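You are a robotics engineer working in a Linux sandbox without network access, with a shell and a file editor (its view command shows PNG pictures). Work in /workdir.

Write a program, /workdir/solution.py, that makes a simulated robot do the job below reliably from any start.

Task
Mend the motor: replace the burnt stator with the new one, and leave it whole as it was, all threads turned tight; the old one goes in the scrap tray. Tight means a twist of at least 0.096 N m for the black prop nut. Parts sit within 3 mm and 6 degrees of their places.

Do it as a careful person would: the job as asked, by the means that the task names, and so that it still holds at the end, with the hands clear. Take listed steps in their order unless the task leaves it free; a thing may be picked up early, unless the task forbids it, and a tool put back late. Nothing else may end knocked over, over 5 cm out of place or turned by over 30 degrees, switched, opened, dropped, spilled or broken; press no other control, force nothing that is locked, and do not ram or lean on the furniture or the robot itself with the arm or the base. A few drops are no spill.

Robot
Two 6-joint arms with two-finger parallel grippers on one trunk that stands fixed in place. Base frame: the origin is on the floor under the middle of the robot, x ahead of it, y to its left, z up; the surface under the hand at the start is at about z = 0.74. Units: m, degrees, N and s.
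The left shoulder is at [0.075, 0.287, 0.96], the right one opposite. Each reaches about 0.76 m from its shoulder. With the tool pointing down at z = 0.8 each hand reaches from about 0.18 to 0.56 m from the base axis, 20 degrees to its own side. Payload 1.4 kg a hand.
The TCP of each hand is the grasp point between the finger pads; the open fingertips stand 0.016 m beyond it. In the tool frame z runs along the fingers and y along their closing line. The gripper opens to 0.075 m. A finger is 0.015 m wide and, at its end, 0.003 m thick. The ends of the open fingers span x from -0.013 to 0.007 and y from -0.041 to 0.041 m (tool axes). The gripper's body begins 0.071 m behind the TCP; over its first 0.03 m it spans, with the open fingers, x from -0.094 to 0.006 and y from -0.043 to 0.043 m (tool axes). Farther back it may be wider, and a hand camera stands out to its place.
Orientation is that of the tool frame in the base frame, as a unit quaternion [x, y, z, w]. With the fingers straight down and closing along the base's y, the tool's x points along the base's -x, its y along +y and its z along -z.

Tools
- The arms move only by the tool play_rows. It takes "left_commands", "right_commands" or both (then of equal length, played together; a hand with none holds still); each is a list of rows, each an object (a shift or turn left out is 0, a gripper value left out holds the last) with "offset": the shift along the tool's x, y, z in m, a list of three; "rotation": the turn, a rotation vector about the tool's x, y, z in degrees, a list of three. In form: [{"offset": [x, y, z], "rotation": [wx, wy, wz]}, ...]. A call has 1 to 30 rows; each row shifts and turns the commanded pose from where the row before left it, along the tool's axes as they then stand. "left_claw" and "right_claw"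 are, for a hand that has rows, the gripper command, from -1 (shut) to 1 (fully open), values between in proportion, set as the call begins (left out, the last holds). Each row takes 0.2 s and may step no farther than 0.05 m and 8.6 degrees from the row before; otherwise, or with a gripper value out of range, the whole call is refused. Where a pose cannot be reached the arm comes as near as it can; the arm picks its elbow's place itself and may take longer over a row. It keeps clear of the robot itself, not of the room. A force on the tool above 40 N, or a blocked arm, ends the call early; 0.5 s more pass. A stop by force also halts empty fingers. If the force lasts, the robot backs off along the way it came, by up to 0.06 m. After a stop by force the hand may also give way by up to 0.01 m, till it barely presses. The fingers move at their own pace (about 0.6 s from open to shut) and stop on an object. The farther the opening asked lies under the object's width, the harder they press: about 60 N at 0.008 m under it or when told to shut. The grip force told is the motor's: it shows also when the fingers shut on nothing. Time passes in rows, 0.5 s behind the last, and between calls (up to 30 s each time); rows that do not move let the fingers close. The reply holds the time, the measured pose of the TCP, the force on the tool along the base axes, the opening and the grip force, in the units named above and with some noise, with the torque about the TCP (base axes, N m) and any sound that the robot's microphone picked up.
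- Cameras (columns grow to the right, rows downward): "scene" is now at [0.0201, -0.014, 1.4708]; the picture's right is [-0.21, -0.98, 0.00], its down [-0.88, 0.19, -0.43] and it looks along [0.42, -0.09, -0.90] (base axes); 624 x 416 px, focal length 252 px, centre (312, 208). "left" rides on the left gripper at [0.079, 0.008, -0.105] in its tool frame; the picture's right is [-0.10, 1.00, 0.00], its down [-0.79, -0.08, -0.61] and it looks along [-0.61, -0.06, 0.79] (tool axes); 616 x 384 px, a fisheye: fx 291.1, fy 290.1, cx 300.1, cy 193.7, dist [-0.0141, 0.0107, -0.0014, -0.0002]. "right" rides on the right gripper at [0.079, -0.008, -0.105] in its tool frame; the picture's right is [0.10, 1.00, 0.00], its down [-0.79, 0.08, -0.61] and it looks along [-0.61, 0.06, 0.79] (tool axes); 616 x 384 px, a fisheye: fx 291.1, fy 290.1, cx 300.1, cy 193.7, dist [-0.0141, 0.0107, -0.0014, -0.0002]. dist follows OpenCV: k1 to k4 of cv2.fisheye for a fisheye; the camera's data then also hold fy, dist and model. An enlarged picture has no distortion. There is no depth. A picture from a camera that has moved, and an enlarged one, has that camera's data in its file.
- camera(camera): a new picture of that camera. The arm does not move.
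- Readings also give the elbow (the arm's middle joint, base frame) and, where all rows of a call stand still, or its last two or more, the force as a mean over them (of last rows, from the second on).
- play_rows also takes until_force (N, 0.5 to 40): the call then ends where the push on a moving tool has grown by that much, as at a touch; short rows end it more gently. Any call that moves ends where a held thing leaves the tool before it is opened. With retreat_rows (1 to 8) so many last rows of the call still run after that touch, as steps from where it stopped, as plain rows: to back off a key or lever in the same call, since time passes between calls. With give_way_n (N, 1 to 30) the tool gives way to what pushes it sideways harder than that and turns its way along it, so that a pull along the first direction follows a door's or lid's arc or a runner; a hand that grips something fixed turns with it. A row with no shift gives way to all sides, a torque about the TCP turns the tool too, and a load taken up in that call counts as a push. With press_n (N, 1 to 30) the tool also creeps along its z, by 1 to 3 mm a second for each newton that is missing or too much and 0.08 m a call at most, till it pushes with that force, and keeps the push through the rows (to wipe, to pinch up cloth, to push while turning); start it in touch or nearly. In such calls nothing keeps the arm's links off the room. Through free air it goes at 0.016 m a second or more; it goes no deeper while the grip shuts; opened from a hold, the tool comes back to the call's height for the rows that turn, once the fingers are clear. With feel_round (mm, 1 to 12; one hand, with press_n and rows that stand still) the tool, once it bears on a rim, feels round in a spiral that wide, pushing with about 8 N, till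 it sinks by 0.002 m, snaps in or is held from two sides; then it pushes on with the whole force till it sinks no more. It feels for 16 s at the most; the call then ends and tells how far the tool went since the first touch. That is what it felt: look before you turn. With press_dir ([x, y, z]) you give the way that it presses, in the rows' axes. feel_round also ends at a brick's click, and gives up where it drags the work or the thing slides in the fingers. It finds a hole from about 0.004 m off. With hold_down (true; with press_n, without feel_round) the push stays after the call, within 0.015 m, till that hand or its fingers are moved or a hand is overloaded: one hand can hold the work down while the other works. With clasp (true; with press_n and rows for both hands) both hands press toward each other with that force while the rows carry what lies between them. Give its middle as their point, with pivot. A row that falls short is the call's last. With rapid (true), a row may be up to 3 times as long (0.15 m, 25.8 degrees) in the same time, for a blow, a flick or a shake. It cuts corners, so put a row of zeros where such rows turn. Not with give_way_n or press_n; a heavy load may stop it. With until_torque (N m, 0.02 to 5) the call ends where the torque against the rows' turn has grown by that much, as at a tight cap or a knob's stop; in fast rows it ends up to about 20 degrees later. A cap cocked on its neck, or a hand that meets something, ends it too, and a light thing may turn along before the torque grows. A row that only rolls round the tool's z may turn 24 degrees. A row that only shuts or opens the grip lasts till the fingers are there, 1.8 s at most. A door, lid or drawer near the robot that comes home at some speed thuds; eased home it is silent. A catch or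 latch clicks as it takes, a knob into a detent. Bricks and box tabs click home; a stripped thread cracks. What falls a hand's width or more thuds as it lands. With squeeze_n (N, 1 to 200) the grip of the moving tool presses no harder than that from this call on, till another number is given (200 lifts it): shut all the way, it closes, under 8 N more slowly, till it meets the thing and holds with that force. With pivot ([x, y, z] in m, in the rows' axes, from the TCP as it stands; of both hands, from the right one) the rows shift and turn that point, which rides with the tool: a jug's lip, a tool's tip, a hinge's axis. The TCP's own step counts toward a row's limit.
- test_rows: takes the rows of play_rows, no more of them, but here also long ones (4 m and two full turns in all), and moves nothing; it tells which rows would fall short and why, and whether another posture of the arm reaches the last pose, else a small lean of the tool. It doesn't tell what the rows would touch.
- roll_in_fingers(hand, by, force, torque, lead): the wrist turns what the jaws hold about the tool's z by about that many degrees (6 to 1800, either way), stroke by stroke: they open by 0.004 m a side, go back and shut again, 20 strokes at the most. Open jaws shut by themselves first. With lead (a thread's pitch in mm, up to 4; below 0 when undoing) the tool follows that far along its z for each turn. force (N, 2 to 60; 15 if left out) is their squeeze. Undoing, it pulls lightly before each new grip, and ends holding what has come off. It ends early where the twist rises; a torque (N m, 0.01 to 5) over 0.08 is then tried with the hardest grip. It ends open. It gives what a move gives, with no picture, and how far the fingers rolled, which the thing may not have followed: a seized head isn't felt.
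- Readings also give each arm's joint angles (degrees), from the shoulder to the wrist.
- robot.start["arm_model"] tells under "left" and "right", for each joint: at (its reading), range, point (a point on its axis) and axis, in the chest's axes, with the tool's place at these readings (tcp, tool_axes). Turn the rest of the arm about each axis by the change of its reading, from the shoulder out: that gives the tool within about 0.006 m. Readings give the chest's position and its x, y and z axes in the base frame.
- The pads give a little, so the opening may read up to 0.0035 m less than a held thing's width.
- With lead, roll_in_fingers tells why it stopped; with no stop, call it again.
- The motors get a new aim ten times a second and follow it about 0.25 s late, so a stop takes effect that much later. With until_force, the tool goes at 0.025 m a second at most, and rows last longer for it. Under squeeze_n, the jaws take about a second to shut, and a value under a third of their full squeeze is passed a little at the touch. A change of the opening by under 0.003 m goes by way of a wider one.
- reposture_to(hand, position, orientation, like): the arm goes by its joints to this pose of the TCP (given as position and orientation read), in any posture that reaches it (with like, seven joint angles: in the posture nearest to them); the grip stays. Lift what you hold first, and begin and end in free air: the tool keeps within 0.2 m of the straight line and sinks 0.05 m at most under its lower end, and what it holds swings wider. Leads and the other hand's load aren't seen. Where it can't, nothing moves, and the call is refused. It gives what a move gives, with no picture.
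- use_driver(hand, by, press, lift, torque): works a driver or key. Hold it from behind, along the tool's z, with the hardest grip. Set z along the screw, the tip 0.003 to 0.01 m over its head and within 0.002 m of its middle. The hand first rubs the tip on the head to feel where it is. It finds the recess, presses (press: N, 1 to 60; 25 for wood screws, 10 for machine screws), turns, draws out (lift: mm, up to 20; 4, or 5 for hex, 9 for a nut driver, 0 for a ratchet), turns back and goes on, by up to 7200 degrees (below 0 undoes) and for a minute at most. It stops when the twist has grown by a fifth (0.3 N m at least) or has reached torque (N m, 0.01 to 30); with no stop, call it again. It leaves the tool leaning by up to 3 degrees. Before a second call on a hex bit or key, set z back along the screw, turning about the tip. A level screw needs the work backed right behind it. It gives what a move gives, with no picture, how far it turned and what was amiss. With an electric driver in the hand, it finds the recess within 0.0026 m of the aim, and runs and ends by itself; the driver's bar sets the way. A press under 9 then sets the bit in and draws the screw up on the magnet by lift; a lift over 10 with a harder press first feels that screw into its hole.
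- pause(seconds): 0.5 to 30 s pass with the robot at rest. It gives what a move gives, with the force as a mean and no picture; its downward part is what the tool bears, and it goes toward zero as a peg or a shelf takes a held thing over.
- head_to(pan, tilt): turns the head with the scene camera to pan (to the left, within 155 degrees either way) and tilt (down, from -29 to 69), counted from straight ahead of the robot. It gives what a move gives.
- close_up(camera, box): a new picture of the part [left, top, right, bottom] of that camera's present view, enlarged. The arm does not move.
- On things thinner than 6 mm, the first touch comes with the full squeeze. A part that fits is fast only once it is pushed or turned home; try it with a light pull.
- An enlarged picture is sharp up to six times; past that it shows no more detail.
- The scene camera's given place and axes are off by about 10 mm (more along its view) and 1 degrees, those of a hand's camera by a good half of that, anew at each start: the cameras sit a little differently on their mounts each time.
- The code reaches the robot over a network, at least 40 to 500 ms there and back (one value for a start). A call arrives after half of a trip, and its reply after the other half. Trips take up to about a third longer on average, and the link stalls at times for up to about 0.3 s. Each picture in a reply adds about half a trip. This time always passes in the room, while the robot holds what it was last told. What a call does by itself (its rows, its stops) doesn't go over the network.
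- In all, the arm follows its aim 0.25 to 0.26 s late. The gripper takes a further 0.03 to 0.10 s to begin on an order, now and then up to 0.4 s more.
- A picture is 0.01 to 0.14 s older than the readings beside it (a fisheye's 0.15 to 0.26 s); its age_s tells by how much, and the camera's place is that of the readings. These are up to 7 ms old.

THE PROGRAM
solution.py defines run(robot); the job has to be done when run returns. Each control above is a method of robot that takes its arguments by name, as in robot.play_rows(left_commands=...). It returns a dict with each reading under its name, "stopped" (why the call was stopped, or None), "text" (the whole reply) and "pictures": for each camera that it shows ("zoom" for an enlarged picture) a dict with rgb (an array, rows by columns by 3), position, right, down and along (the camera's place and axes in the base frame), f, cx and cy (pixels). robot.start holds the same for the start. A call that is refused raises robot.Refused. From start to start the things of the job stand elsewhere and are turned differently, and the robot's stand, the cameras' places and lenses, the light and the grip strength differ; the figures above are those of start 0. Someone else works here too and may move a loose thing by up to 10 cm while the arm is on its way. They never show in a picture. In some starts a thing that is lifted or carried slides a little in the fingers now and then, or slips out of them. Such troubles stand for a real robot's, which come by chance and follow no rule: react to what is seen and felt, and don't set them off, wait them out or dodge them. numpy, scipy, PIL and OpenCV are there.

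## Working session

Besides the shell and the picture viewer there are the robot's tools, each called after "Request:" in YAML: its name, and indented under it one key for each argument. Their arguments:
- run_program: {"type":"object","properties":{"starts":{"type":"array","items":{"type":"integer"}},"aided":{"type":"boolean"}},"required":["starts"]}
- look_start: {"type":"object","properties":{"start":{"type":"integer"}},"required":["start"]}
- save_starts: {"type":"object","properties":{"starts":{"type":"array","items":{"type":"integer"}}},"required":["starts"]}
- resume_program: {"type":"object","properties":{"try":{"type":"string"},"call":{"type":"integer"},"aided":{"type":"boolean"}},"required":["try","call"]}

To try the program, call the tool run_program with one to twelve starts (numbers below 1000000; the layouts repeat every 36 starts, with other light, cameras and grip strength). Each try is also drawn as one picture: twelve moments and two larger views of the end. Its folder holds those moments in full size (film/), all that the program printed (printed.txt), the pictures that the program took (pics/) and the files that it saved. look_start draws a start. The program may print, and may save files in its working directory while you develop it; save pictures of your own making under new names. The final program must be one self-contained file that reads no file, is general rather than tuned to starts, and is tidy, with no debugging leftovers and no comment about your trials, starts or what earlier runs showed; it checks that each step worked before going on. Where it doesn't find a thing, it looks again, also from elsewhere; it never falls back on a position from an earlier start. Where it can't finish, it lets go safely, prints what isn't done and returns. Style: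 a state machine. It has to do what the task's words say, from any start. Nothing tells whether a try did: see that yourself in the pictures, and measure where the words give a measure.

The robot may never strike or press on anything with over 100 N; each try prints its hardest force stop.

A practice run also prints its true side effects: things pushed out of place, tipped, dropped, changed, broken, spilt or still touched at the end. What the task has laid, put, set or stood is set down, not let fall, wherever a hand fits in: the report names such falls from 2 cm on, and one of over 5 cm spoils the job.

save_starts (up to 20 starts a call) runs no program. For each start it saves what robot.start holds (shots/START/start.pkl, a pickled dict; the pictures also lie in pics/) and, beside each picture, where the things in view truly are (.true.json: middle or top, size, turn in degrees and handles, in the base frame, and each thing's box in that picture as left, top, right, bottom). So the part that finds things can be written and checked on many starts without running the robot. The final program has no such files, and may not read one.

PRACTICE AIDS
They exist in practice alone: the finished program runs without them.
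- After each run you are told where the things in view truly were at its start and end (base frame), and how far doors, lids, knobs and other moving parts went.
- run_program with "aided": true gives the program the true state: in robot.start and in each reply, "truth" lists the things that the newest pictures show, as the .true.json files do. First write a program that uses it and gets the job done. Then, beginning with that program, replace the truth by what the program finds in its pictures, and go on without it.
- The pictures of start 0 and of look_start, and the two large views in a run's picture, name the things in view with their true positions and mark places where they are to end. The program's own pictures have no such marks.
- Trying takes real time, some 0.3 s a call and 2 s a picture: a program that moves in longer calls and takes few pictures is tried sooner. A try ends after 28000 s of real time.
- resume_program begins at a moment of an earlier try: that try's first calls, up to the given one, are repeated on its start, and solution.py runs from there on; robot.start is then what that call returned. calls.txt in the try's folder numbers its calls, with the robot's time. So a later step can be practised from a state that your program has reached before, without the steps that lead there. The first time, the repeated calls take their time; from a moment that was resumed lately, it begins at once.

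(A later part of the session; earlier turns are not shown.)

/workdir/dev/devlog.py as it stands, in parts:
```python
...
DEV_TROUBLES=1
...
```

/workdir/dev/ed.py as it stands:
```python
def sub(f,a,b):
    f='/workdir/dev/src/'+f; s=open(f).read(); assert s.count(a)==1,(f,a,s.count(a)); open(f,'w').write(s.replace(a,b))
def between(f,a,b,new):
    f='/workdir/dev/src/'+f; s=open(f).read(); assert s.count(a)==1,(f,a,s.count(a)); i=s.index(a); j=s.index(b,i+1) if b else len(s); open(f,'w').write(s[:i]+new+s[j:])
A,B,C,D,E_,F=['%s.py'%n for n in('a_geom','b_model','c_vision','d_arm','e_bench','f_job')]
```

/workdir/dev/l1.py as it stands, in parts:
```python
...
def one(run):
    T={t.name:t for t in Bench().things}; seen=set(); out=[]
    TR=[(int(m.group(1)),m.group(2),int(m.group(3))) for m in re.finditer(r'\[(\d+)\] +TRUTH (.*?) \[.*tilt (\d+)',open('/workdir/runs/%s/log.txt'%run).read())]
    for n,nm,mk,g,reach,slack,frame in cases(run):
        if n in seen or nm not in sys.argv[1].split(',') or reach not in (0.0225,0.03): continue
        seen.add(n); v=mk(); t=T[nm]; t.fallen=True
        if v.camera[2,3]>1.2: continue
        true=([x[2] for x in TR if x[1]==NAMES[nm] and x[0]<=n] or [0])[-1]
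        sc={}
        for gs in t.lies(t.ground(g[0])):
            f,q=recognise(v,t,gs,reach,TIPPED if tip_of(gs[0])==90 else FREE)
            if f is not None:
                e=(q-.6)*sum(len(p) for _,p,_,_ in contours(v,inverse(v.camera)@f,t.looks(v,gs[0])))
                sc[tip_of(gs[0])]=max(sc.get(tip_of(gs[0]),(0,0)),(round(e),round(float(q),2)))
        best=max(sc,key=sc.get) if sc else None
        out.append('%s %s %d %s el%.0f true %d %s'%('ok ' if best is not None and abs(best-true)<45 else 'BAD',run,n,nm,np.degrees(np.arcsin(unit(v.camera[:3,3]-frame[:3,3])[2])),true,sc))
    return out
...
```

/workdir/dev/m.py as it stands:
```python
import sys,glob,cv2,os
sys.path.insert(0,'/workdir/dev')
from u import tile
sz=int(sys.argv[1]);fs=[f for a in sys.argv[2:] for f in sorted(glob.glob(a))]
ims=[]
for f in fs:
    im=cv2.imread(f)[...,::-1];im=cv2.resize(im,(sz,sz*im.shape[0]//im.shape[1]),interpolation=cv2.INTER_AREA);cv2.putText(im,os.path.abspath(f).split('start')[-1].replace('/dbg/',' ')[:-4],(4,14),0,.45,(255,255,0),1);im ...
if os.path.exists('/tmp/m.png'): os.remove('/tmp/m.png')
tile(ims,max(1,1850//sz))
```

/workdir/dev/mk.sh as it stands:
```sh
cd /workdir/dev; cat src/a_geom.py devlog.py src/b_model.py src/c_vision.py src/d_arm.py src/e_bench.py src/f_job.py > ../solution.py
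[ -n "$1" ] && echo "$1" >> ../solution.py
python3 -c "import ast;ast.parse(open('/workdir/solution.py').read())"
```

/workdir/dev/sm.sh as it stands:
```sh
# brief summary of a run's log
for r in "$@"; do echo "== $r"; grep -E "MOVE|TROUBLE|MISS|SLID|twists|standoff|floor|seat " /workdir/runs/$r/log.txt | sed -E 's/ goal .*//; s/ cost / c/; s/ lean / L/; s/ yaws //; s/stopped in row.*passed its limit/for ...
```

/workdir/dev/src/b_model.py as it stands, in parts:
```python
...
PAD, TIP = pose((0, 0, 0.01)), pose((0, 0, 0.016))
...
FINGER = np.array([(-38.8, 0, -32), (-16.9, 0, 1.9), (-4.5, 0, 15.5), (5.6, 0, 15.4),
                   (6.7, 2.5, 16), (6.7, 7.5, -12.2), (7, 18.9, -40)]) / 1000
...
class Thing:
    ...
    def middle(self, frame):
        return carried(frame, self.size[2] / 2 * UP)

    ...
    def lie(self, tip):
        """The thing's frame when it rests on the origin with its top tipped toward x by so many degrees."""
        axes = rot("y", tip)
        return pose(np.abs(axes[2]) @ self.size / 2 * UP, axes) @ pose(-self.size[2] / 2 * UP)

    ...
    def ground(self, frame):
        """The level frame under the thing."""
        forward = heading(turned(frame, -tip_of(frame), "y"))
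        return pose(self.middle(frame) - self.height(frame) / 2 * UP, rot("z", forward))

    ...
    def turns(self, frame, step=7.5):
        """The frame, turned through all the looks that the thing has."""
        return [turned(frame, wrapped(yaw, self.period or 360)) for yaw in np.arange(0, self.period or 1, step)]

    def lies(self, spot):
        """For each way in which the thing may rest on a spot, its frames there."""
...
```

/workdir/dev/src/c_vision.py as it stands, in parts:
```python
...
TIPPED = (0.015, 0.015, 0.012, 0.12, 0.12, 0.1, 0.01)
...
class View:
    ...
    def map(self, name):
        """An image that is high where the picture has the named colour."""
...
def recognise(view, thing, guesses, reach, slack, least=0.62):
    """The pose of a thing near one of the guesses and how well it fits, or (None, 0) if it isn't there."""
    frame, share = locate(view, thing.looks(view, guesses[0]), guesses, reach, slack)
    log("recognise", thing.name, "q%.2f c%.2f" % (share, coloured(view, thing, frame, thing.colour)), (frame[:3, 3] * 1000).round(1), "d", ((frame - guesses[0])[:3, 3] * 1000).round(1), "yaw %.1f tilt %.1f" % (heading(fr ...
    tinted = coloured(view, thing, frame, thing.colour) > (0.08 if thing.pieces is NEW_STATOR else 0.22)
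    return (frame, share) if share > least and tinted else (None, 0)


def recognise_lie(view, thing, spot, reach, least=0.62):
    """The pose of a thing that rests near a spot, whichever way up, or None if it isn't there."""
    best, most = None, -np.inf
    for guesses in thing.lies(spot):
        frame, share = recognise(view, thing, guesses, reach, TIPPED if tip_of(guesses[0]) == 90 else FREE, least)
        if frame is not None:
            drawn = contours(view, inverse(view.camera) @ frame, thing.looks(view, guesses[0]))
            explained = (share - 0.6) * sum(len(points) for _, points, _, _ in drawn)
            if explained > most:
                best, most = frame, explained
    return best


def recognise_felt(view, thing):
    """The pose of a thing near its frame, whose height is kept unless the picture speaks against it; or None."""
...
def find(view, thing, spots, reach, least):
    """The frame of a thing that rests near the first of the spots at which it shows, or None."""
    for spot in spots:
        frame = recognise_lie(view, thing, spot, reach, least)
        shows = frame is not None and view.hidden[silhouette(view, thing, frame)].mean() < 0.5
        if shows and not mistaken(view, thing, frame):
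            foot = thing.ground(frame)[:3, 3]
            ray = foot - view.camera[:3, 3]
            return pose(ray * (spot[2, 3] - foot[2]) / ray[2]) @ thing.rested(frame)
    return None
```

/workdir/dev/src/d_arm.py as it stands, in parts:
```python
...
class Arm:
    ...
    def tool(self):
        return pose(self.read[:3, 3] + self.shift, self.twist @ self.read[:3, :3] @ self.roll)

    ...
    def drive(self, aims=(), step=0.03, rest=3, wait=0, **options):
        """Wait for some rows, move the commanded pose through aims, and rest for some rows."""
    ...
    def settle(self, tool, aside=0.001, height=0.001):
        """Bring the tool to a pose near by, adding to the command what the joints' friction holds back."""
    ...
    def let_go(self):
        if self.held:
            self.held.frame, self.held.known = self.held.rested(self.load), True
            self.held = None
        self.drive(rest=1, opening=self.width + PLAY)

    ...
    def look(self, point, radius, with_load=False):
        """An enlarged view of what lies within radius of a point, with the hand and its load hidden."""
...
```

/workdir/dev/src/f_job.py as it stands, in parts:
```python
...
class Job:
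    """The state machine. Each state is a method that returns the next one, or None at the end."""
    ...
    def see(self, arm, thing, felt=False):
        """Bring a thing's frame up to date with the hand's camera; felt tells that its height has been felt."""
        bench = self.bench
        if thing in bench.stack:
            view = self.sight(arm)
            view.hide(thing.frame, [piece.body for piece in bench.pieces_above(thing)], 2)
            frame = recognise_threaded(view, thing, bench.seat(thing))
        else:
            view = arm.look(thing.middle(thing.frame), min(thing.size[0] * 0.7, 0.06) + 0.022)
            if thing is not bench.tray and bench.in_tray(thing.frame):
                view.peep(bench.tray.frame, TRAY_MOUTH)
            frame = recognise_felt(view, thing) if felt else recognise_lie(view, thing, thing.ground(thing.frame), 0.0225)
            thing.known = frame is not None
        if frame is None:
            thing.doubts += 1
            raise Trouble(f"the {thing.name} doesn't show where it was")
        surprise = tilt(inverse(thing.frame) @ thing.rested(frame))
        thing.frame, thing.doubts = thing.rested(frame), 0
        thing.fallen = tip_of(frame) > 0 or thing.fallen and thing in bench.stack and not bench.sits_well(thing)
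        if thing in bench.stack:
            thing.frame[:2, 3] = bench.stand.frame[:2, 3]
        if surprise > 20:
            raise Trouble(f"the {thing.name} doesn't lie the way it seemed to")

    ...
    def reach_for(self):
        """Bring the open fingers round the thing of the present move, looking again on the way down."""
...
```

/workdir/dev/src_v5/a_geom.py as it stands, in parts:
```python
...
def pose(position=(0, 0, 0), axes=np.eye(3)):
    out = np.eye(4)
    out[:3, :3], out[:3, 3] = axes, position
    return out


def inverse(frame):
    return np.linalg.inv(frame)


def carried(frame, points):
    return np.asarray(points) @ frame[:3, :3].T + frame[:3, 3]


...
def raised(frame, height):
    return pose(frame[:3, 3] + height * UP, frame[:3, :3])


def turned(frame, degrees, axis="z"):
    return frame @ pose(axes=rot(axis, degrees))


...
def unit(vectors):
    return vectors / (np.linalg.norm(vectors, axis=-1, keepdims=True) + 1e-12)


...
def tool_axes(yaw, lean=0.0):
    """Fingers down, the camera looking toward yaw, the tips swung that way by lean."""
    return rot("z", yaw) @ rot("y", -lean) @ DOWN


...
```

```bash
cd /workdir/dev; sh sm.sh 051_start78 | cut -c1-170; grep "TRUTH.*\(nut\|spinner\)" ../runs/051_start78/log.txt; grep -E "^(\[| \.)(599|60[2-9]|61[0-9]|62[0-2])" ../runs/051_start78/log.txt | grep -vE "recognise.* q0\.[0-5]" | cut -c1-170; python3 m.py 500 '../runs/051_start78/dbg/599_prop*.jpg' '../runs/051_start78/dbg/607_prop*.jpg' '../runs/051_start78/dbg/61[0-9]_prop*.jpg'
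```

```text
== 051_start78

[593] MOVE prop nut right c0.38 L5[27, 81];
[595] TROUBLE the prop nut doesn't lie the way it seemed to;
[597] MOVE prop nut right c2.71 L43 tip 180>98[27, -90];
[599] TROUBLE the prop nut doesn't show where it was;
[601] MOVE prop nut right c1.11 L-0[27, -99];
[603] TROUBLE the prop nut doesn't lie the way it seemed to;
[605] MOVE prop nut right c3.04 L43 tip 180>98[57, -90]; floor -3.2;
[620] TROUBLE the fingers shut to 0.0 mm, which is not the prop nut's width;
[623] MOVE prop nut right c0.34 L10[13, 66];
[625] TROUBLE the prop nut doesn't lie the way it seemed to;
[627] MOVE prop nut right c2.72 L43 tip 180>98[13, 75]; floor -0.7;
[640] TROUBLE the fingers shut to 0.0 mm, which is not the prop nut's width;
[643] MOVE prop nut left c2.77 L43 tip 180>98[13, 45]; floor -0.5;
[666] TROUBLE the fingers shut to 0.0 mm, which is not the prop nut's width;
[671] MOVE prop nut right c0.87 L25[74, -54];
[673] TROUBLE the prop nut doesn't lie the way it seemed to;
[675] MOVE prop nut left c3.02 L43 tip 180>98[-47, 45]; floor 0.7;
[693] TROUBLE the fingers shut to 0.0 mm, which is not the prop nut's width;
[0]       TRUTH black prop nut [0.385, -0.07] [0.74, 0.752] yaw -33.0 tilt 180
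[0]       TRUTH red spinner [0.403, -0.058] [0.74, 0.76] yaw -180.0 tilt 0
[640]       TRUTH black prop nut [0.442, -0.007] [0.74, 0.752] yaw -52.0 tilt 180
[640]       TRUTH red spinner [0.467, 0.0] [0.74, 0.76] yaw 36.0 tilt 0
[666]       TRUTH black prop nut [0.485, 0.0] [0.74, 0.752] yaw 162.0 tilt 180
[666]       TRUTH red spinner [0.542, -0.009] [0.74, 0.76] yaw -59.0 tilt 0
[693]       TRUTH black prop nut [0.505, -0.027] [0.74, 0.752] yaw -179.0 tilt 180
[599] TROUBLE the prop nut doesn't show where it was
[599] STATE recover prop nut cpu 30
[599] STATE survey prop nut cpu 30
 .602 r 22 {'right_claw': 0.032} t 983.1 p [387.3 -85.8 798.3] lag [-0.  -2.4  2.8] [-0.3 -0.1 -0.5] F [-0.63, -0.28, 0.34] Tz -0.03 w 38.9 0.0 
[603] recognise prop nut q0.86 c1.00 [400.4 -93.1 737.5] d [13.  -9.8 -2.5] yaw 131.9 tilt 0.9
[603] recognise prop nut q0.96 c1.00 [400.2 -92.9 752.7] d [12.9 -9.6  0.7] yaw -47.9 tilt 178.8
[603] TROUBLE the prop nut doesn't lie the way it seemed to
[603] STATE recover prop nut cpu 33
[603] STATE survey prop nut cpu 33
 .604 r 20  t 989.6 p [ 230.7 -407.9 1005.7] lag [ 1.3  0.4 -2.3] [ 0.2 -0.2 -0.5] F [-0.48, 0.04, -0.98] Tz -0.02 w 38.9 0.0 
[605] mat shares {'motor': 0.02, 'scrap': 0.07, 'spinn': 0.0, 'burnt': 0.0, 'prop ': 0.82}
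[605] recognise spinner q1.00 c0.91 [414.1 -67.2 739.1] d [ 0.7  0.  -0.9] yaw 0.0 tilt 0.1
[605] likely prop nut [ 0.39 -0.08] 0 0.57
[605] recognise prop nut q0.97 c0.87 [394.3 -78.9 741.4] d [4.3 1.1 1.4] yaw -0.1 tilt 0.0
[605] recognise prop nut q0.68 c0.64 [379.4 -80.3 748.4] d [-4.6 -0.3 -3.6] yaw 79.2 tilt 89.9
[605] recognise prop nut q0.80 c0.71 [382.3 -86.4 750.2] d [-2.1 -4.1 -1.8] yaw 42.2 tilt 86.6
[605] recognise prop nut q0.85 c0.71 [383.3 -87.4 750.9] d [-2.4 -3.2 -1.1] yaw 48.0 tilt 85.9
[605] recognise prop nut q0.82 c0.69 [389.9 -91.4 753.1] d [ 2.2 -5.8  1.1] yaw 73.6 tilt 87.1
[605] recognise prop nut q0.67 c0.78 [392.6 -89.4 753.2] d [ 2.6 -3.4  1.2] yaw 114.0 tilt 89.7
[605] recognise prop nut q0.77 c0.73 [393.3 -78.4 751.4] d [ 1.   7.2 -0.6] yaw -68.7 tilt 92.0
[605] recognise prop nut q0.80 c0.54 [392.  -78.2 748.3] d [-2.2  6.1 -3.7] yaw -1.5 tilt 90.5
[605] recognise prop nut q0.76 c0.55 [392.4 -77.5 748.5] d [-3.1  4.8 -3.5] yaw -4.5 tilt 90.9
[605] recognise prop nut q0.68 c0.56 [391.8 -79.5 748.8] d [-4.2  0.5 -3.2] yaw -1.3 tilt 90.8
[605] recognise prop nut q0.70 c0.64 [392.5 -78.5 750.4] d [-3.  -0.8 -1.6] yaw 34.5 tilt 91.9
[605] recognise prop nut q0.75 c0.66 [392.4 -78.7 751.6] d [-1.9 -3.  -0.4] yaw 50.6 tilt 91.8
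[605] recognise prop nut q0.67 c0.72 [391.8 -78.2 752.8] d [-0.5 -3.8  0.8] yaw -142.8 tilt 89.9
[605] recognise prop nut q0.69 c0.94 [390.1 -72.9 752.6] d [0.1 1.1 0.6] yaw 127.6 tilt 90.3
[605] recognise prop nut q0.88 c0.76 [387.4 -67.3 751.1] d [-0.3  7.1 -0.9] yaw -73.6 tilt 87.1
[605] recognise prop nut q0.70 c0.65 [382.3 -71.1 748.2] d [-3.5  4.7 -3.8] yaw -17.7 tilt 89.6
[605] recognise prop nut q0.69 c0.65 [380.8 -73.7 748.1] d [-3.6  4.  -3.9] yaw 82.9 tilt 90.0
[605] recognise prop nut q0.94 c0.87 [395.6 -79.  753.3] d [5.6 1.  1.3] yaw -180.0 tilt 179.9
[605] STATE choose prop nut cpu 34
[605] MOVE prop nut right cost 3.04 lean 43 tip 180>98 yaws [57, -90] goal [ 0.325  -0.2309  0.7536] 178
[605] STATE pick_up prop nut cpu 62
 .606 r 24 {'right_claw': 0.032} t 1024.5 p [388.5 -84.9 797.6] lag [ 1.3 -1.8  0.2] [-0.6  0.4 -0.5] F [0.01, 0.04, 0.73] Tz -0.01 w 38.9 0.0 
[607] recognise prop nut q0.66 c1.00 [404.5 -78.5 723.4] d [ 14.7  -0.9 -28.6] yaw -102.2 tilt 85.8
[607] recognise prop nut q0.65 c1.00 [397.8 -92.2 737.5] d [ 10.6  -9.1 -14.5] yaw -46.8 tilt 175.6
 .608 r 9  t 1029.5 p [396.5 -92.8 750.6] lag [-1.7 -0.9 -0.4] [-0.6  0.4 -0.9] F [-1.16, -0.01, 0.88] Tz -0.05 w 38.9 0.1 
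 .609 r 5  t 1031.1 p [397.  -93.  740.4] lag [-1.2 -1.   0.4] [-0.5  0.4 -1.1] F [0.02, 0.02, 0.62] Tz -0.04 w 38.9 0.0 
 .610 r 3  t 1032.4 p [397.1 -93.5 738.7] lag [-1.1 -1.5  0.7] [-0.5  0.3 -0.9] F [-0.24, 0.01, 0.95] Tz 0.0 w 38.9 0.1 
 .611 r 3  t 1033.6 p [396.8 -94.2 735.7] lag [-1.4 -2.1 -0.3] [-0.6  0.4 -0.9] F [-0.63, -0.29, 0.8] Tz -0.07 w 38.9 0.0 
 .612 r 3  t 1034.8 p [397.2 -93.9 733.6] lag [-1.  -1.7 -0.4] [-0.4  0.4 -0.9] F [-0.33, 0.12, 0.89] Tz -0.03 w 38.9 0.2 
 .613 r 3  t 1036.0 p [397.  -94.2 732.1] lag [-1.2 -2.   0.1] [-0.6  0.4 -0.9] F [-0.51, -0.02, 0.85] Tz -0.03 w 38.9 0.1 
 .614 r 3  t 1037.3 p [396.8 -93.6 731.3] lag [-1.3 -1.4  1.3] [-0.3  0.6 -0.9] F [-3.7, -2.94, 7.56] Tz -0.12 w 38.9 0.1 
 .615 r 3  t 1038.5 p [396.5 -93.2 731.5] lag [-1.6 -1.   0.2] [-0.3  0.6 -0.8] F [-3.32, -2.47, 7.71] Tz -0.09 w 38.9 0.1 
[615] floor -3.2
 .616 r 3  t 1039.7 p [397.5 -92.7 732.5] lag [-0.7 -0.5 -1.8] [-0.2  0.3 -0.8] F [-0.12, -0.4, -0.56] Tz -0.01 w 38.9 0.1 
[617] recognise prop nut q0.89 c0.99 [398.  -91.5 736.4] d [-0.1  0.4  2. ] yaw -46.8 tilt 178.0
 .618 r 3  t 1041.3 p [399.6 -91.8 733.5] lag [ 0.8 -0.6 -1.1] [-0.1  0.1 -0.7] F [-0.5, -0.07, -1.12] Tz -0.06 w 38.9 0.0 
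 .619 r 3  t 1042.5 p [398.3 -92.  733.1] lag [ 0.5 -0.9 -1.4] [-0.1  0.2 -0.8] F [1.03, 0.7, -0.79] Tz -0.01 w 38.9 0.1 
 .620 r 2 {'squeeze_n': 200, 'right_claw': -1.0} t 1043.7 p [398.9 -91.2 734.1] lag [ 1.1 -0.1 -0.4] [-0.   0.2 -0.6] F [0.56, 0.31, -1.12] Tz -0.04 w 0.0 41.9 
[620] TROUBLE the fingers shut to 0.0 mm, which is not the prop nut's width
[620] STATE recover prop nut cpu 65
 .621 r 1 {'right_claw': -0.573} t 1044.7 p [398.9 -91.2 734.1] lag [ 1.1 -0.1 -0.4] [-0.   0.2 -0.6] F [0.67, 0.16, -1.27] Tz -0.02 w 15.9 0.0 
[621] STATE survey prop nut cpu 65
 .622 r 25  t 1050.3 p [ 231.1 -406.6 1007.5] lag [ 1.7  1.7 -0.5] [ 0.2 -0.3 -0.6] F [-1.07, 0.2, -0.81] Tz 0.0 w 15.9 0.1 
```

View /tmp/m.png

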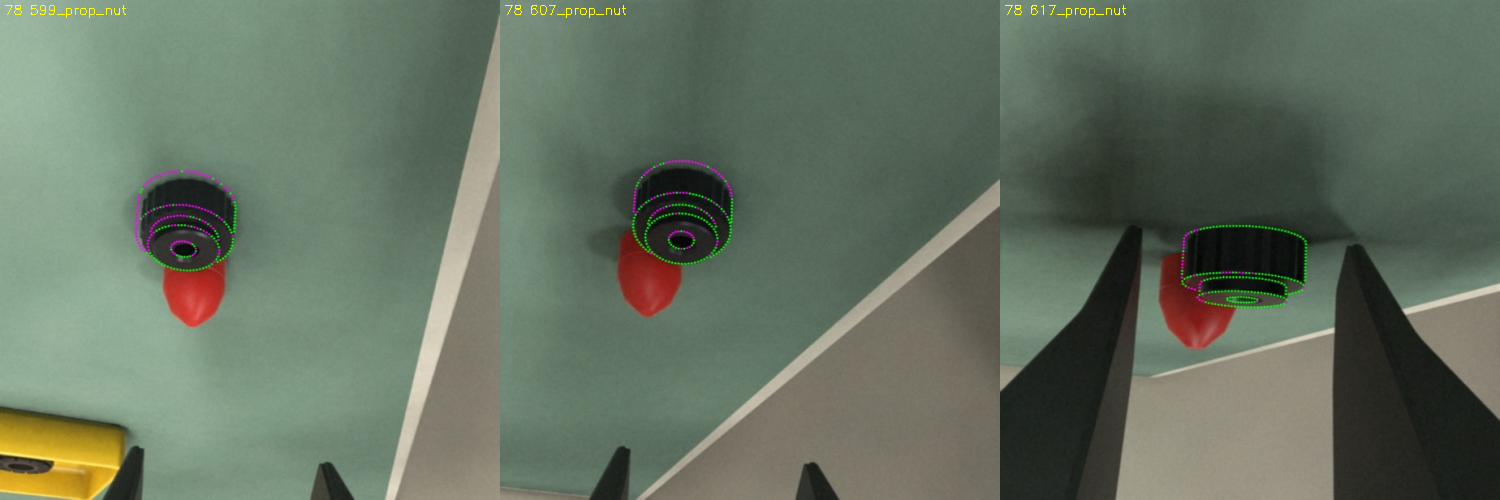

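```bash
cd /workdir/dev; for r in 034_start32 038_start78 050_start78 035_start32 036_start32 046_start78 047_start78; do [ -f ../runs/$r/log.txt ] && awk -v r=$r '/MOVE/{on=($0~/tip/)} on&&/MOVE|hold|floor|TROUBLE|SLID/{print r, $0}' ../runs/$r/log.txt; done | cut -c1-130; python3 m.py 500 '../runs/050_start78/dbg/63[6-8]_prop*.jpg' '../runs/050_start78/dbg/641_prop*.jpg' '../runs/034_start32/dbg/50[0-9]_prop*.jpg'
```

```text
034_start32 [489] MOVE prop nut right cost 2.93 lean 43 tip 180>98 yaws [-9, -90] goal [ 0.285  -0.2259  0.7536] 14
034_start32 [498] floor -0.5
034_start32 [506] SLID
034_start32 [506] hold [-2.9  1.7  1.9] [149.8  41.5 178.9]
034_start32 [510] hold [-3.4  2.   1.9] [149.9  41.5 179. ]
034_start32 [517] floor 0.4
034_start32 [522] MOVE prop nut right cost 2.06 lean -38 tip 90>8 yaws [90, 30] goal [ 0.3293 -0.1429  0.7417] 30
034_start32 [532] floor -1.2
034_start32 [540] hold [-1.1  0.1 11.5] [ -0.9 -52.2   0.9]
034_start32 [543] hold [-1.4  0.1 11.6] [ -0.9 -52.2   0.9]
034_start32 [552] floor -5.0
038_start78 [593] MOVE prop nut right cost 15.38 lean -0 tip 90>90 yaws [-40, 90] goal [ 0.325 -0.171  0.752] 90
038_start78 [595] TROUBLE the prop nut doesn't lie the way it seemed to
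038_start78 [597] MOVE prop nut right cost 2.80 lean 43 tip 180>98 yaws [20, 105] goal [ 0.3335 -0.2493  0.7536] -160
038_start78 [606] floor -0.9
038_start78 [614] TROUBLE the fingers shut to 0.0 mm, which is not the prop nut's width
038_start78 [625] MOVE prop nut right cost 16.53 lean -0 tip 90>90 yaws [-40, 90] goal [ 0.315  -0.1785  0.752 ] 90
038_start78 [627] TROUBLE the prop nut doesn't lie the way it seemed to
038_start78 [629] MOVE prop nut right cost 2.68 lean 43 tip 180>98 yaws [50, -90] goal [ 0.325  -0.2309  0.7536] 0
038_start78 [638] floor -0.6
038_start78 [650] SLID
038_start78 [650] hold [0.5 1.9 1.8] [ 89.7  42.7 179.6]
038_start78 [654] hold [0.9 2.1 1.7] [ 89.7  42.7 179.7]
038_start78 [658] floor 8.1
038_start78 [663] MOVE prop nut right cost 2.04 lean -38 tip 90>8 yaws [-100, 0] goal [ 0.4467 -0.125   0.7417] 0
038_start78 [665] TROUBLE the prop nut doesn't show where it was
038_start78 [667] MOVE prop nut right cost 2.74 lean -38 tip 90>8 yaws [-100, 0] goal [ 0.4467 -0.125   0.7417] 0
038_start78 [669] TROUBLE the prop nut doesn't show where it was
050_start78 [597] MOVE prop nut right cost 2.70 lean 43 tip 180>98 yaws [27, -90] goal [ 0.325  -0.2309  0.7536] 2
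050_start78 [606] floor -1.4
050_start78 [616] TROUBLE the fingers shut to 0.0 mm, which is not the prop nut's width
050_start78 [619] MOVE prop nut right cost 3.06 lean 43 tip 180>98 yaws [58, 75] goal [ 0.3265 -0.2193  0.7536] 163
050_start78 [621] TROUBLE the prop nut doesn't show where it was
050_start78 [627] MOVE prop nut left cost 3.16 lean -40 tip 180>98 yaws [-152, -120] goal [ 0.3155 -0.1349  0.7536] -28
050_start78 [635] floor 4.2
050_start78 [641] hold [-0.1 -0.7  2.4] [ 104.4  -39.6 -179.8]
050_start78 [644] hold [ 0.  -0.6  2.4] [ 105.   -39.7 -179.9]
050_start78 [650] floor 6.4
```

View /tmp/m.png

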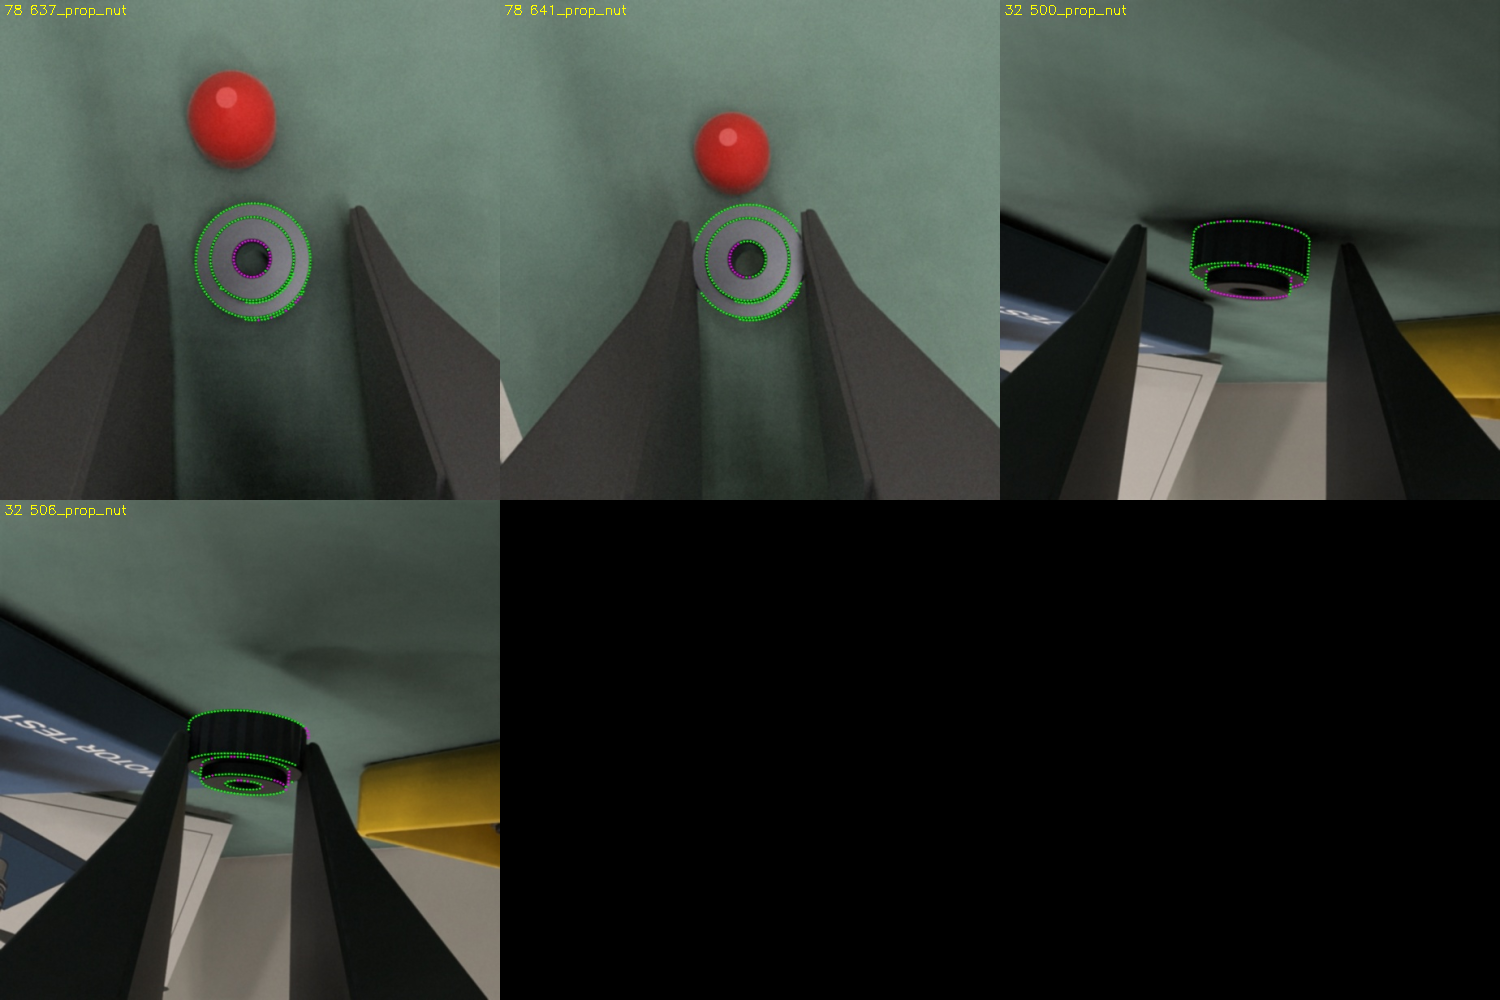

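```bash
cd /workdir/dev; cat > x8.py <<'E'
RESUME=('051_start78',605);DEV_TROUBLES=1
def pick_up(self):
    _, arm, thing, hold, goal = self.move
    self.reach_for()
    grip=arm.tool; fwd=unit(grip[:3,2]*(1,1,0))
    for off in OFFS:
        arm.settle(pose(off/1000*fwd)@grip,0.0007,0.001)
        arm.drive(rest=2,opening=0,squeeze_n=200)
        w=arm.width
        v=arm.look(thing.middle(thing.frame),0.04)
        f,q=recognise(v,thing,[thing.frame],0.006,TIPPED)
        print(off,'width %.1f'%(1000*w),'moved %.1f'%(1000*(arm.tool-grip)[:3,3]@fwd), f is not None and 'pad ahead %.1f above ground %.1f q%.2f'%(1000*(arm.tool@PAD-f)[:3,3]@fwd,1000*(arm.tool@PAD-thing.ground(f))[2,3],q))
        if w<.02: break
        arm.let_go()
Job.pick_up=pick_up
E
sh mk.sh "$(cat x8.py)
OFFS=[5,7,4,3,2,1,0,-1,-2]"
```

```text
(no output)
```

Request:
resume_program:
  try: "051_start78"
  call: 605
  aided: true

```text
start 78: the program ran to its end; ended at 996 s after 2 calls; force stops 0; side effects: none; picture: runs/052_start78/film.png
truly, at the start (base frame, m): motor test stand middle [0.475, -0.212, 0.798], turned -173.0 degrees; stator middle [0.519, 0.037, 0.748], turned -133.0 degrees; motor bell middle [0.475, -0.212, 0.805], turned -173.0 degrees; long propeller middle [0.475, -0.212, 0.821], turned -83.0 degrees; orange collar middle [0.475, -0.212, 0.83], turned -173.0 degrees; black prop nut middle [0.475, -0.212, 0.841], turned -173.0 degrees; red spinner middle [0.475, -0.212, 0.858], turned -173.0 degrees; burnt stator middle [0.475, -0.212, 0.794], turned -173.0 degrees; scrap top [0.608, -0.047, 0.744], turned -170.0 degrees; red motor arm middle [0.41, -0.47, 0.76], turned -45.0 degrees; silver motor arm middle [0.367, -0.514, 0.76],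 turned -45.0 degrees; silver motor arm middle [0.323, -0.557, 0.76], turned -45.0 degrees; red motor arm middle [0.279, -0.601, 0.76], turned -45.0 degrees
truly, at the end (base frame, m): motor test stand middle [0.475, -0.212, 0.798], turned -173.0 degrees; stator middle [0.475, -0.212, 0.794], turned -113.0 degrees; motor bell middle [0.476, -0.212, 0.805], turned -173.0 degrees; long propeller middle [0.476, -0.212, 0.821], turned -83.0 degrees; orange collar middle [0.476, -0.212, 0.83], turned -173.0 degrees; black prop nut middle [0.385, -0.07, 0.746], turned -33.0 degrees; red spinner middle [0.403, -0.058, 0.75], turned -180.0 degrees; burnt stator middle [0.601, -0.051, 0.752], turned -139.0 degrees; scrap top [0.608, -0.047, 0.744], turned -170.0 degrees; scrap tray middle [0.608, -0.047, 0.752], turned -170.0 degrees; motor leaflet middle [0.72, -0.312, 0.873], turned -137.0 degrees; red motor arm middle [0.41, -0.47, 0.76], turned -45.0 degrees
pick_up: the prop nut doesn't lie the way it seemed to
```

```bash
cd /workdir/dev; cat > e2.py <<'E'
from ed import *
sub(C,'''def recognise_lie(view, thing, spot, reach, least=0.62):
    """The pose of a thing that rests near a spot, whichever way up, or None if it isn't there."""
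    best, most = None, -np.inf
    for guesses in thing.lies(spot):
''','''def recognise_lie(view, thing, spots, reach, least=0.62):
    """The pose of a thing that rests near one of the spots, whichever way up, or None if it isn't there."""
    best, most = None, -np.inf
    for guesses in itertools.chain.from_iterable(map(thing.lies, spots)):
''')
sub(C,"recognise_lie(view, thing, spot, reach, least)","recognise_lie(view, thing, [spot], reach, least)")
sub(F,'''            frame = recognise_felt(view, thing) if felt else recognise_lie(view, thing, thing.ground(thing.frame), 0.0225)
''','''            spots = [raised(thing.ground(thing.frame), height) for height in (0, -0.012, 0.012)]
            frame = recognise_felt(view, thing) if felt else recognise_lie(view, thing, spots, 0.0225)
''')
E
./py e2.py; sed -i 's/for gs in t.lies(t.ground(g\[0\])):/for gs in [x for h in (0,-.012,.012) for x in t.lies(raised(t.ground(g[0]),h))]:/' l1.py; sh mk.sh "$(cat x8.py)
OFFS=[5,7,4,3,2,1,0,-1,-2]"; ./py l1.py 'prop nut' '05[0-2]_*'
```

```text
ok  050_start78 595 prop nut el62 true 180 {0: (34, 0.83), 180: (78, 0.95), 90: (5, 0.63)}
ok  050_start78 599 prop nut el37 true 180 {180: (75, 0.97), 0: (26, 0.78)}
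ok  050_start78 621 prop nut el40 true 180 {180: (78, 0.95)}
ok  050_start78 625 prop nut el67 true 180 {0: (49, 0.93), 180: (76, 0.93)}
ok  050_start78 630 prop nut el83 true 180 {0: (36, 0.91), 180: (67, 0.99)}
ok  050_start78 653 prop nut el30 true 90 {90: (81, 0.93), 180: (23, 0.72)}
ok  050_start78 657 prop nut el85 true 90 {90: (6, 0.67)}
ok  051_start78 595 prop nut el62 true 180 {0: (38, 0.86), 180: (78, 0.95), 90: (6, 0.64)}
ok  051_start78 599 prop nut el37 true 180 {0: (29, 0.8), 180: (70, 0.94)}
ok  051_start78 603 prop nut el64 true 180 {0: (39, 0.86), 180: (80, 0.96)}
ok  051_start78 607 prop nut el39 true 180 {90: (9, 0.66), 180: (76, 0.96), 0: (36, 0.84)}
ok  051_start78 625 prop nut el59 true 180 {0: (39, 0.86), 180: (81, 0.95), 90: (5, 0.63)}
ok  051_start78 629 prop nut el38 true 180 {180: (73, 0.95), 0: (25, 0.76)}
ok  051_start78 645 prop nut el35 true 180 {0: (30, 0.8), 90: (14, 0.69), 180: (70, 0.94)}
ok  051_start78 673 prop nut el51 true 180 {0: (34, 0.82), 90: (23, 0.75), 180: (72, 0.92)}
ok  051_start78 677 prop nut el34 true 180 {0: (11, 0.66), 90: (15, 0.67), 180: (79, 0.95)}
ok  052_start78 607 prop nut el38 true 180 {0: (39, 0.86), 180: (80, 0.98)}
```

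Request:
resume_program:
  try: "051_start78"
  call: 605
  aided: true

```text
start 78: the program ran to its end; ended at 1040 s after 38 calls; force stops 0; side effects: none; picture: runs/053_start78/film.png
truly, at the start (base frame, m): motor test stand middle [0.475, -0.212, 0.798], turned -173.0 degrees; stator middle [0.519, 0.037, 0.748], turned -133.0 degrees; motor bell middle [0.475, -0.212, 0.805], turned -173.0 degrees; long propeller middle [0.475, -0.212, 0.821], turned -83.0 degrees; orange collar middle [0.475, -0.212, 0.83], turned -173.0 degrees; black prop nut middle [0.475, -0.212, 0.841], turned -173.0 degrees; red spinner middle [0.475, -0.212, 0.858], turned -173.0 degrees; burnt stator middle [0.475, -0.212, 0.794], turned -173.0 degrees; scrap top [0.608, -0.047, 0.744], turned -170.0 degrees; red motor arm middle [0.41, -0.47, 0.76], turned -45.0 degrees; silver motor arm middle [0.367, -0.514, 0.76], turned -45.0 degrees; silver motor arm middle [0.323, -0.557, 0.76], turned -45.0 degrees; red motor arm middle [0.279, -0.601, 0.76], turned -45.0 degrees
truly, at the end (base frame, m): motor test stand middle [0.475, -0.212, 0.798], turned -173.0 degrees; stator middle [0.475, -0.212, 0.794], turned -113.0 degrees; motor bell middle [0.476, -0.212, 0.805], turned -173.0 degrees; long propeller middle [0.476, -0.212, 0.821], turned -83.0 degrees; orange collar middle [0.476, -0.212, 0.83], turned -173.0 degrees; black prop nut middle [0.43, -0.019, 0.746], turned 140.0 degrees; red spinner middle [0.467, -0.009, 0.75], turned -114.0 degrees; burnt stator middle [0.601, -0.051, 0.752], turned -139.0 degrees; scrap top [0.608, -0.047, 0.744], turned -170.0 degrees; scrap tray middle [0.608, -0.047, 0.752], turned -170.0 degrees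; motor leaflet middle [0.72, -0.312, 0.873], turned -137.0 degrees; red motor arm middle [0.41, -0.47, 0.76], turned -45.0 degrees
5 width 22.7 moved 5.6 pad ahead 5.4 above ground 8.4 q0.89
7 width 22.7 moved 8.1 pad ahead 6.8 above ground 9.0 q0.87
4 width 22.7 moved 4.0 pad ahead 3.1 above ground 8.4 q0.90
3 width 22.4 moved 2.7 pad ahead 1.8 above ground 8.5 q0.89
2 width 0.0 moved 2.3 False
```

```bash
cd /workdir/dev; sh mk.sh "$(cat x8.py)
OFFS=[7,9,10,11,12,13,14,15,16]"
```

```text
(no output)
```

Request:
resume_program:
  try: "051_start78"
  call: 605
  aided: true

```text
start 78: the program ran to its end; ended at 1065 s after 62 calls; force stops 0; side effects: none; picture: runs/054_start78/film.png
truly, at the start (base frame, m): motor test stand middle [0.475, -0.212, 0.798], turned -173.0 degrees; stator middle [0.519, 0.037, 0.748], turned -133.0 degrees; motor bell middle [0.475, -0.212, 0.805], turned -173.0 degrees; long propeller middle [0.475, -0.212, 0.821], turned -83.0 degrees; orange collar middle [0.475, -0.212, 0.83], turned -173.0 degrees; black prop nut middle [0.475, -0.212, 0.841], turned -173.0 degrees; red spinner middle [0.475, -0.212, 0.858], turned -173.0 degrees; burnt stator middle [0.475, -0.212, 0.794], turned -173.0 degrees; scrap top [0.608, -0.047, 0.744], turned -170.0 degrees; red motor arm middle [0.41, -0.47, 0.76], turned -45.0 degrees; silver motor arm middle [0.367, -0.514, 0.76], turned -45.0 degrees; silver motor arm middle [0.323, -0.557, 0.76], turned -45.0 degrees; red motor arm middle [0.279, -0.601, 0.76], turned -45.0 degrees
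truly, at the end (base frame, m): motor test stand middle [0.475, -0.212, 0.798], turned -173.0 degrees; stator middle [0.475, -0.212, 0.794], turned -113.0 degrees; motor bell middle [0.476, -0.212, 0.805], turned -173.0 degrees; long propeller middle [0.476, -0.212, 0.821], turned -83.0 degrees; orange collar middle [0.476, -0.212, 0.83], turned -173.0 degrees; black prop nut middle [0.389, -0.07, 0.746], turned -31.0 degrees; red spinner middle [0.404, -0.056, 0.75], turned -176.0 degrees; burnt stator middle [0.601, -0.051, 0.752], turned -139.0 degrees; scrap top [0.608, -0.047, 0.744], turned -170.0 degrees; scrap tray middle [0.608, -0.047, 0.752], turned -170.0 degrees; motor leaflet middle [0.72, -0.312, 0.873], turned -137.0 degrees; red motor arm middle [0.41, -0.47, 0.76], turned -45.0 degrees
7 width 22.7 moved 6.7 pad ahead 5.9 above ground 7.0 q0.94
9 width 22.7 moved 9.2 pad ahead 8.5 above ground 8.3 q0.93
10 width 22.7 moved 9.9 pad ahead 9.1 above ground 7.2 q0.93
11 width 22.7 moved 12.4 pad ahead 13.2 above ground 7.0 q0.92
12 width 22.7 moved 12.2 pad ahead 10.1 above ground 8.1 q0.91
13 width 22.7 moved 12.8 pad ahead 10.9 above ground 8.0 q0.90
14 width 22.7 moved 14.4 pad ahead 11.6 above ground 7.1 q0.91
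15 width 22.7 moved 14.6 pad ahead 11.2 above ground 7.4 q0.89
16 width 22.7 moved 15.6 pad ahead 12.2 above ground 8.0 q0.93
```

```bash
cd /workdir/dev; cat > e2.py <<'E'
from ed import *
between(B,"        height = (0 if tip else self.foot) + 0.0015","    def turns(",'''        corners = carried(inverse(PAD), FINGER) @ tool_axes(0, lean).T
        height = (0 if tip else self.foot) + 0.0015 - corners[:, 2].min()
        # The mere corners of steeply leaning fingers would squeeze a fallen part out, so they go past its middle.
        room = self.size[0] / 2 - corners[:, 0].max() - 0.001 if tip == 90 else np.inf
        pads = (np.clip(room, 0, 0.007) if tip and lean > 0 else 0, 0, height)
        step = 180 if tip == 90 else self.period if self.period in (30, 180) else 15
        base = self.lie(180 if tip == 180 else 0)
        return [turned(base, yaw) @ pose(pads, tool_axes(0, lean)) @ inverse(PAD) for yaw in range(0, 360, step)]

''')
E
./py e2.py; grep -n "def tool_axes" -A4 src/a_geom.py; grep -n "def turned" -A4 src/a_geom.py; for r in ../runs/03[4-7]_*; do awk -v r=$(basename $r) '/MOVE/{on=($0~/tip/)} on&&/MOVE|hold|TROUBLE/{print r, $0}' $r/log.txt; done | grep -v start32 | cut -c1-100; cat x6.py; sh mk.sh "RESUME=('038_start78',590);DEV_TROUBLES=10"
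```

```text
91:def tool_axes(yaw, lean=0.0):
92-    """Fingers down, the camera looking toward yaw, the tips swung that way by lean."""
93-    return rot("z", yaw) @ rot("y", -lean) @ DOWN
94-
95-
53:def turned(frame, degrees, axis="z"):
54-    return frame @ pose(axes=rot(axis, degrees))
55-
56-
57-def distance(first, second):
DEV_TROUBLES=26
MOST_TROUBLES=25
class XJob(Job):
    dropped=()
    def lay_down(self):
        _,arm,t,_,goal=self.move; b=self.bench
        k=int(abs(b.stand.frame[0,3])*1e5)%3
        if t in [(b.spinner,b.bell),(b.nut,b.collar),(b.spinner,b.nut,b.bell)][k] and t not in self.dropped:
            self.dropped+=(t,)
            arm.travel(raised(goal,0.07)@arm.hold)
            arm.drive([arm.within_reach(swung(arm.aim,turn(arm.aim[:3,1]*-0.75)))])
            arm.drive(rest=1,opening=t.width+.01); arm.drive(rest=4,opening=0)
        return Job.lay_down(self)
def run(robot):
    XJob(Spy(robot)).run()
def dev_keep(job,state): pass
```

Request:
resume_program:
  try: "038_start78"
  call: 590
  aided: true

```text
start 78: the program ran to its end; ended at 1359 s after 199 calls; force stops 0; side effects: none; picture: runs/055_start78/film.png
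truly, at the start (base frame, m): motor test stand middle [0.475, -0.212, 0.798], turned -173.0 degrees; stator middle [0.519, 0.037, 0.748], turned -133.0 degrees; motor bell middle [0.475, -0.212, 0.805], turned -173.0 degrees; long propeller middle [0.475, -0.212, 0.821], turned -83.0 degrees; orange collar middle [0.475, -0.212, 0.83], turned -173.0 degrees; black prop nut middle [0.475, -0.212, 0.841], turned -173.0 degrees; red spinner middle [0.475, -0.212, 0.858], turned -173.0 degrees; burnt stator middle [0.475, -0.212, 0.794], turned -173.0 degrees; scrap top [0.608, -0.047, 0.744], turned -170.0 degrees; red motor arm middle [0.41, -0.47, 0.76], turned -45.0 degrees; silver motor arm middle [0.367, -0.514, 0.76], turned -45.0 degrees; silver motor arm middle [0.323, -0.557, 0.76], turned -45.0 degrees; red motor arm middle [0.279, -0.601, 0.76], turned -45.0 degrees
truly, at the end (base frame, m): motor test stand middle [0.475, -0.212, 0.798], turned -173.0 degrees; stator middle [0.476, -0.212, 0.794], turned -113.0 degrees; motor bell middle [0.476, -0.212, 0.805], turned -163.0 degrees; long propeller middle [0.475, -0.212, 0.821], turned -49.0 degrees; orange collar middle [0.475, -0.212, 0.83], turned -144.0 degrees; black prop nut middle [0.475, -0.212, 0.847], turned -21.0 degrees; red spinner middle [0.405, -0.056, 0.75], turned -179.0 degrees; burnt stator middle [0.601, -0.051, 0.752], turned -139.0 degrees; scrap top [0.608, -0.047, 0.744], turned -170.0 degrees; scrap tray middle [0.608, -0.047, 0.752], turned -170.0 degrees; motor leaflet middle [0.72, -0.312, 0.873], turned -137.0 degrees; red motor arm middle [0.41, -0.47, 0.76], turned -45.0 degrees; silver motor arm middle [0.367, -0.514, 0.76], turned -45.0 degrees; blue flight controller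 middle [0.509, -0.577, 0.744], turned -135.0 degrees; silver motor arm middle [0.323, -0.557, 0.76], turned -45.0 degrees; green canopy middle [0.46, -0.641, 0.75], turned -135.0 degrees
pick_up: the prop nut doesn't lie the way it seemed to
lay_down: the prop nut doesn't show where it was
pick_up: the prop nut doesn't show where it was
pick_up: the prop nut doesn't show where it was
look_at_shaft: the prop nut doesn't show where it was
rake: something is in the way of the left hand
pick_up: the fingers met something on their way down beside the prop nut
pick_up: something is in the way of the right hand
put_on: the propeller doesn't show where it was
```

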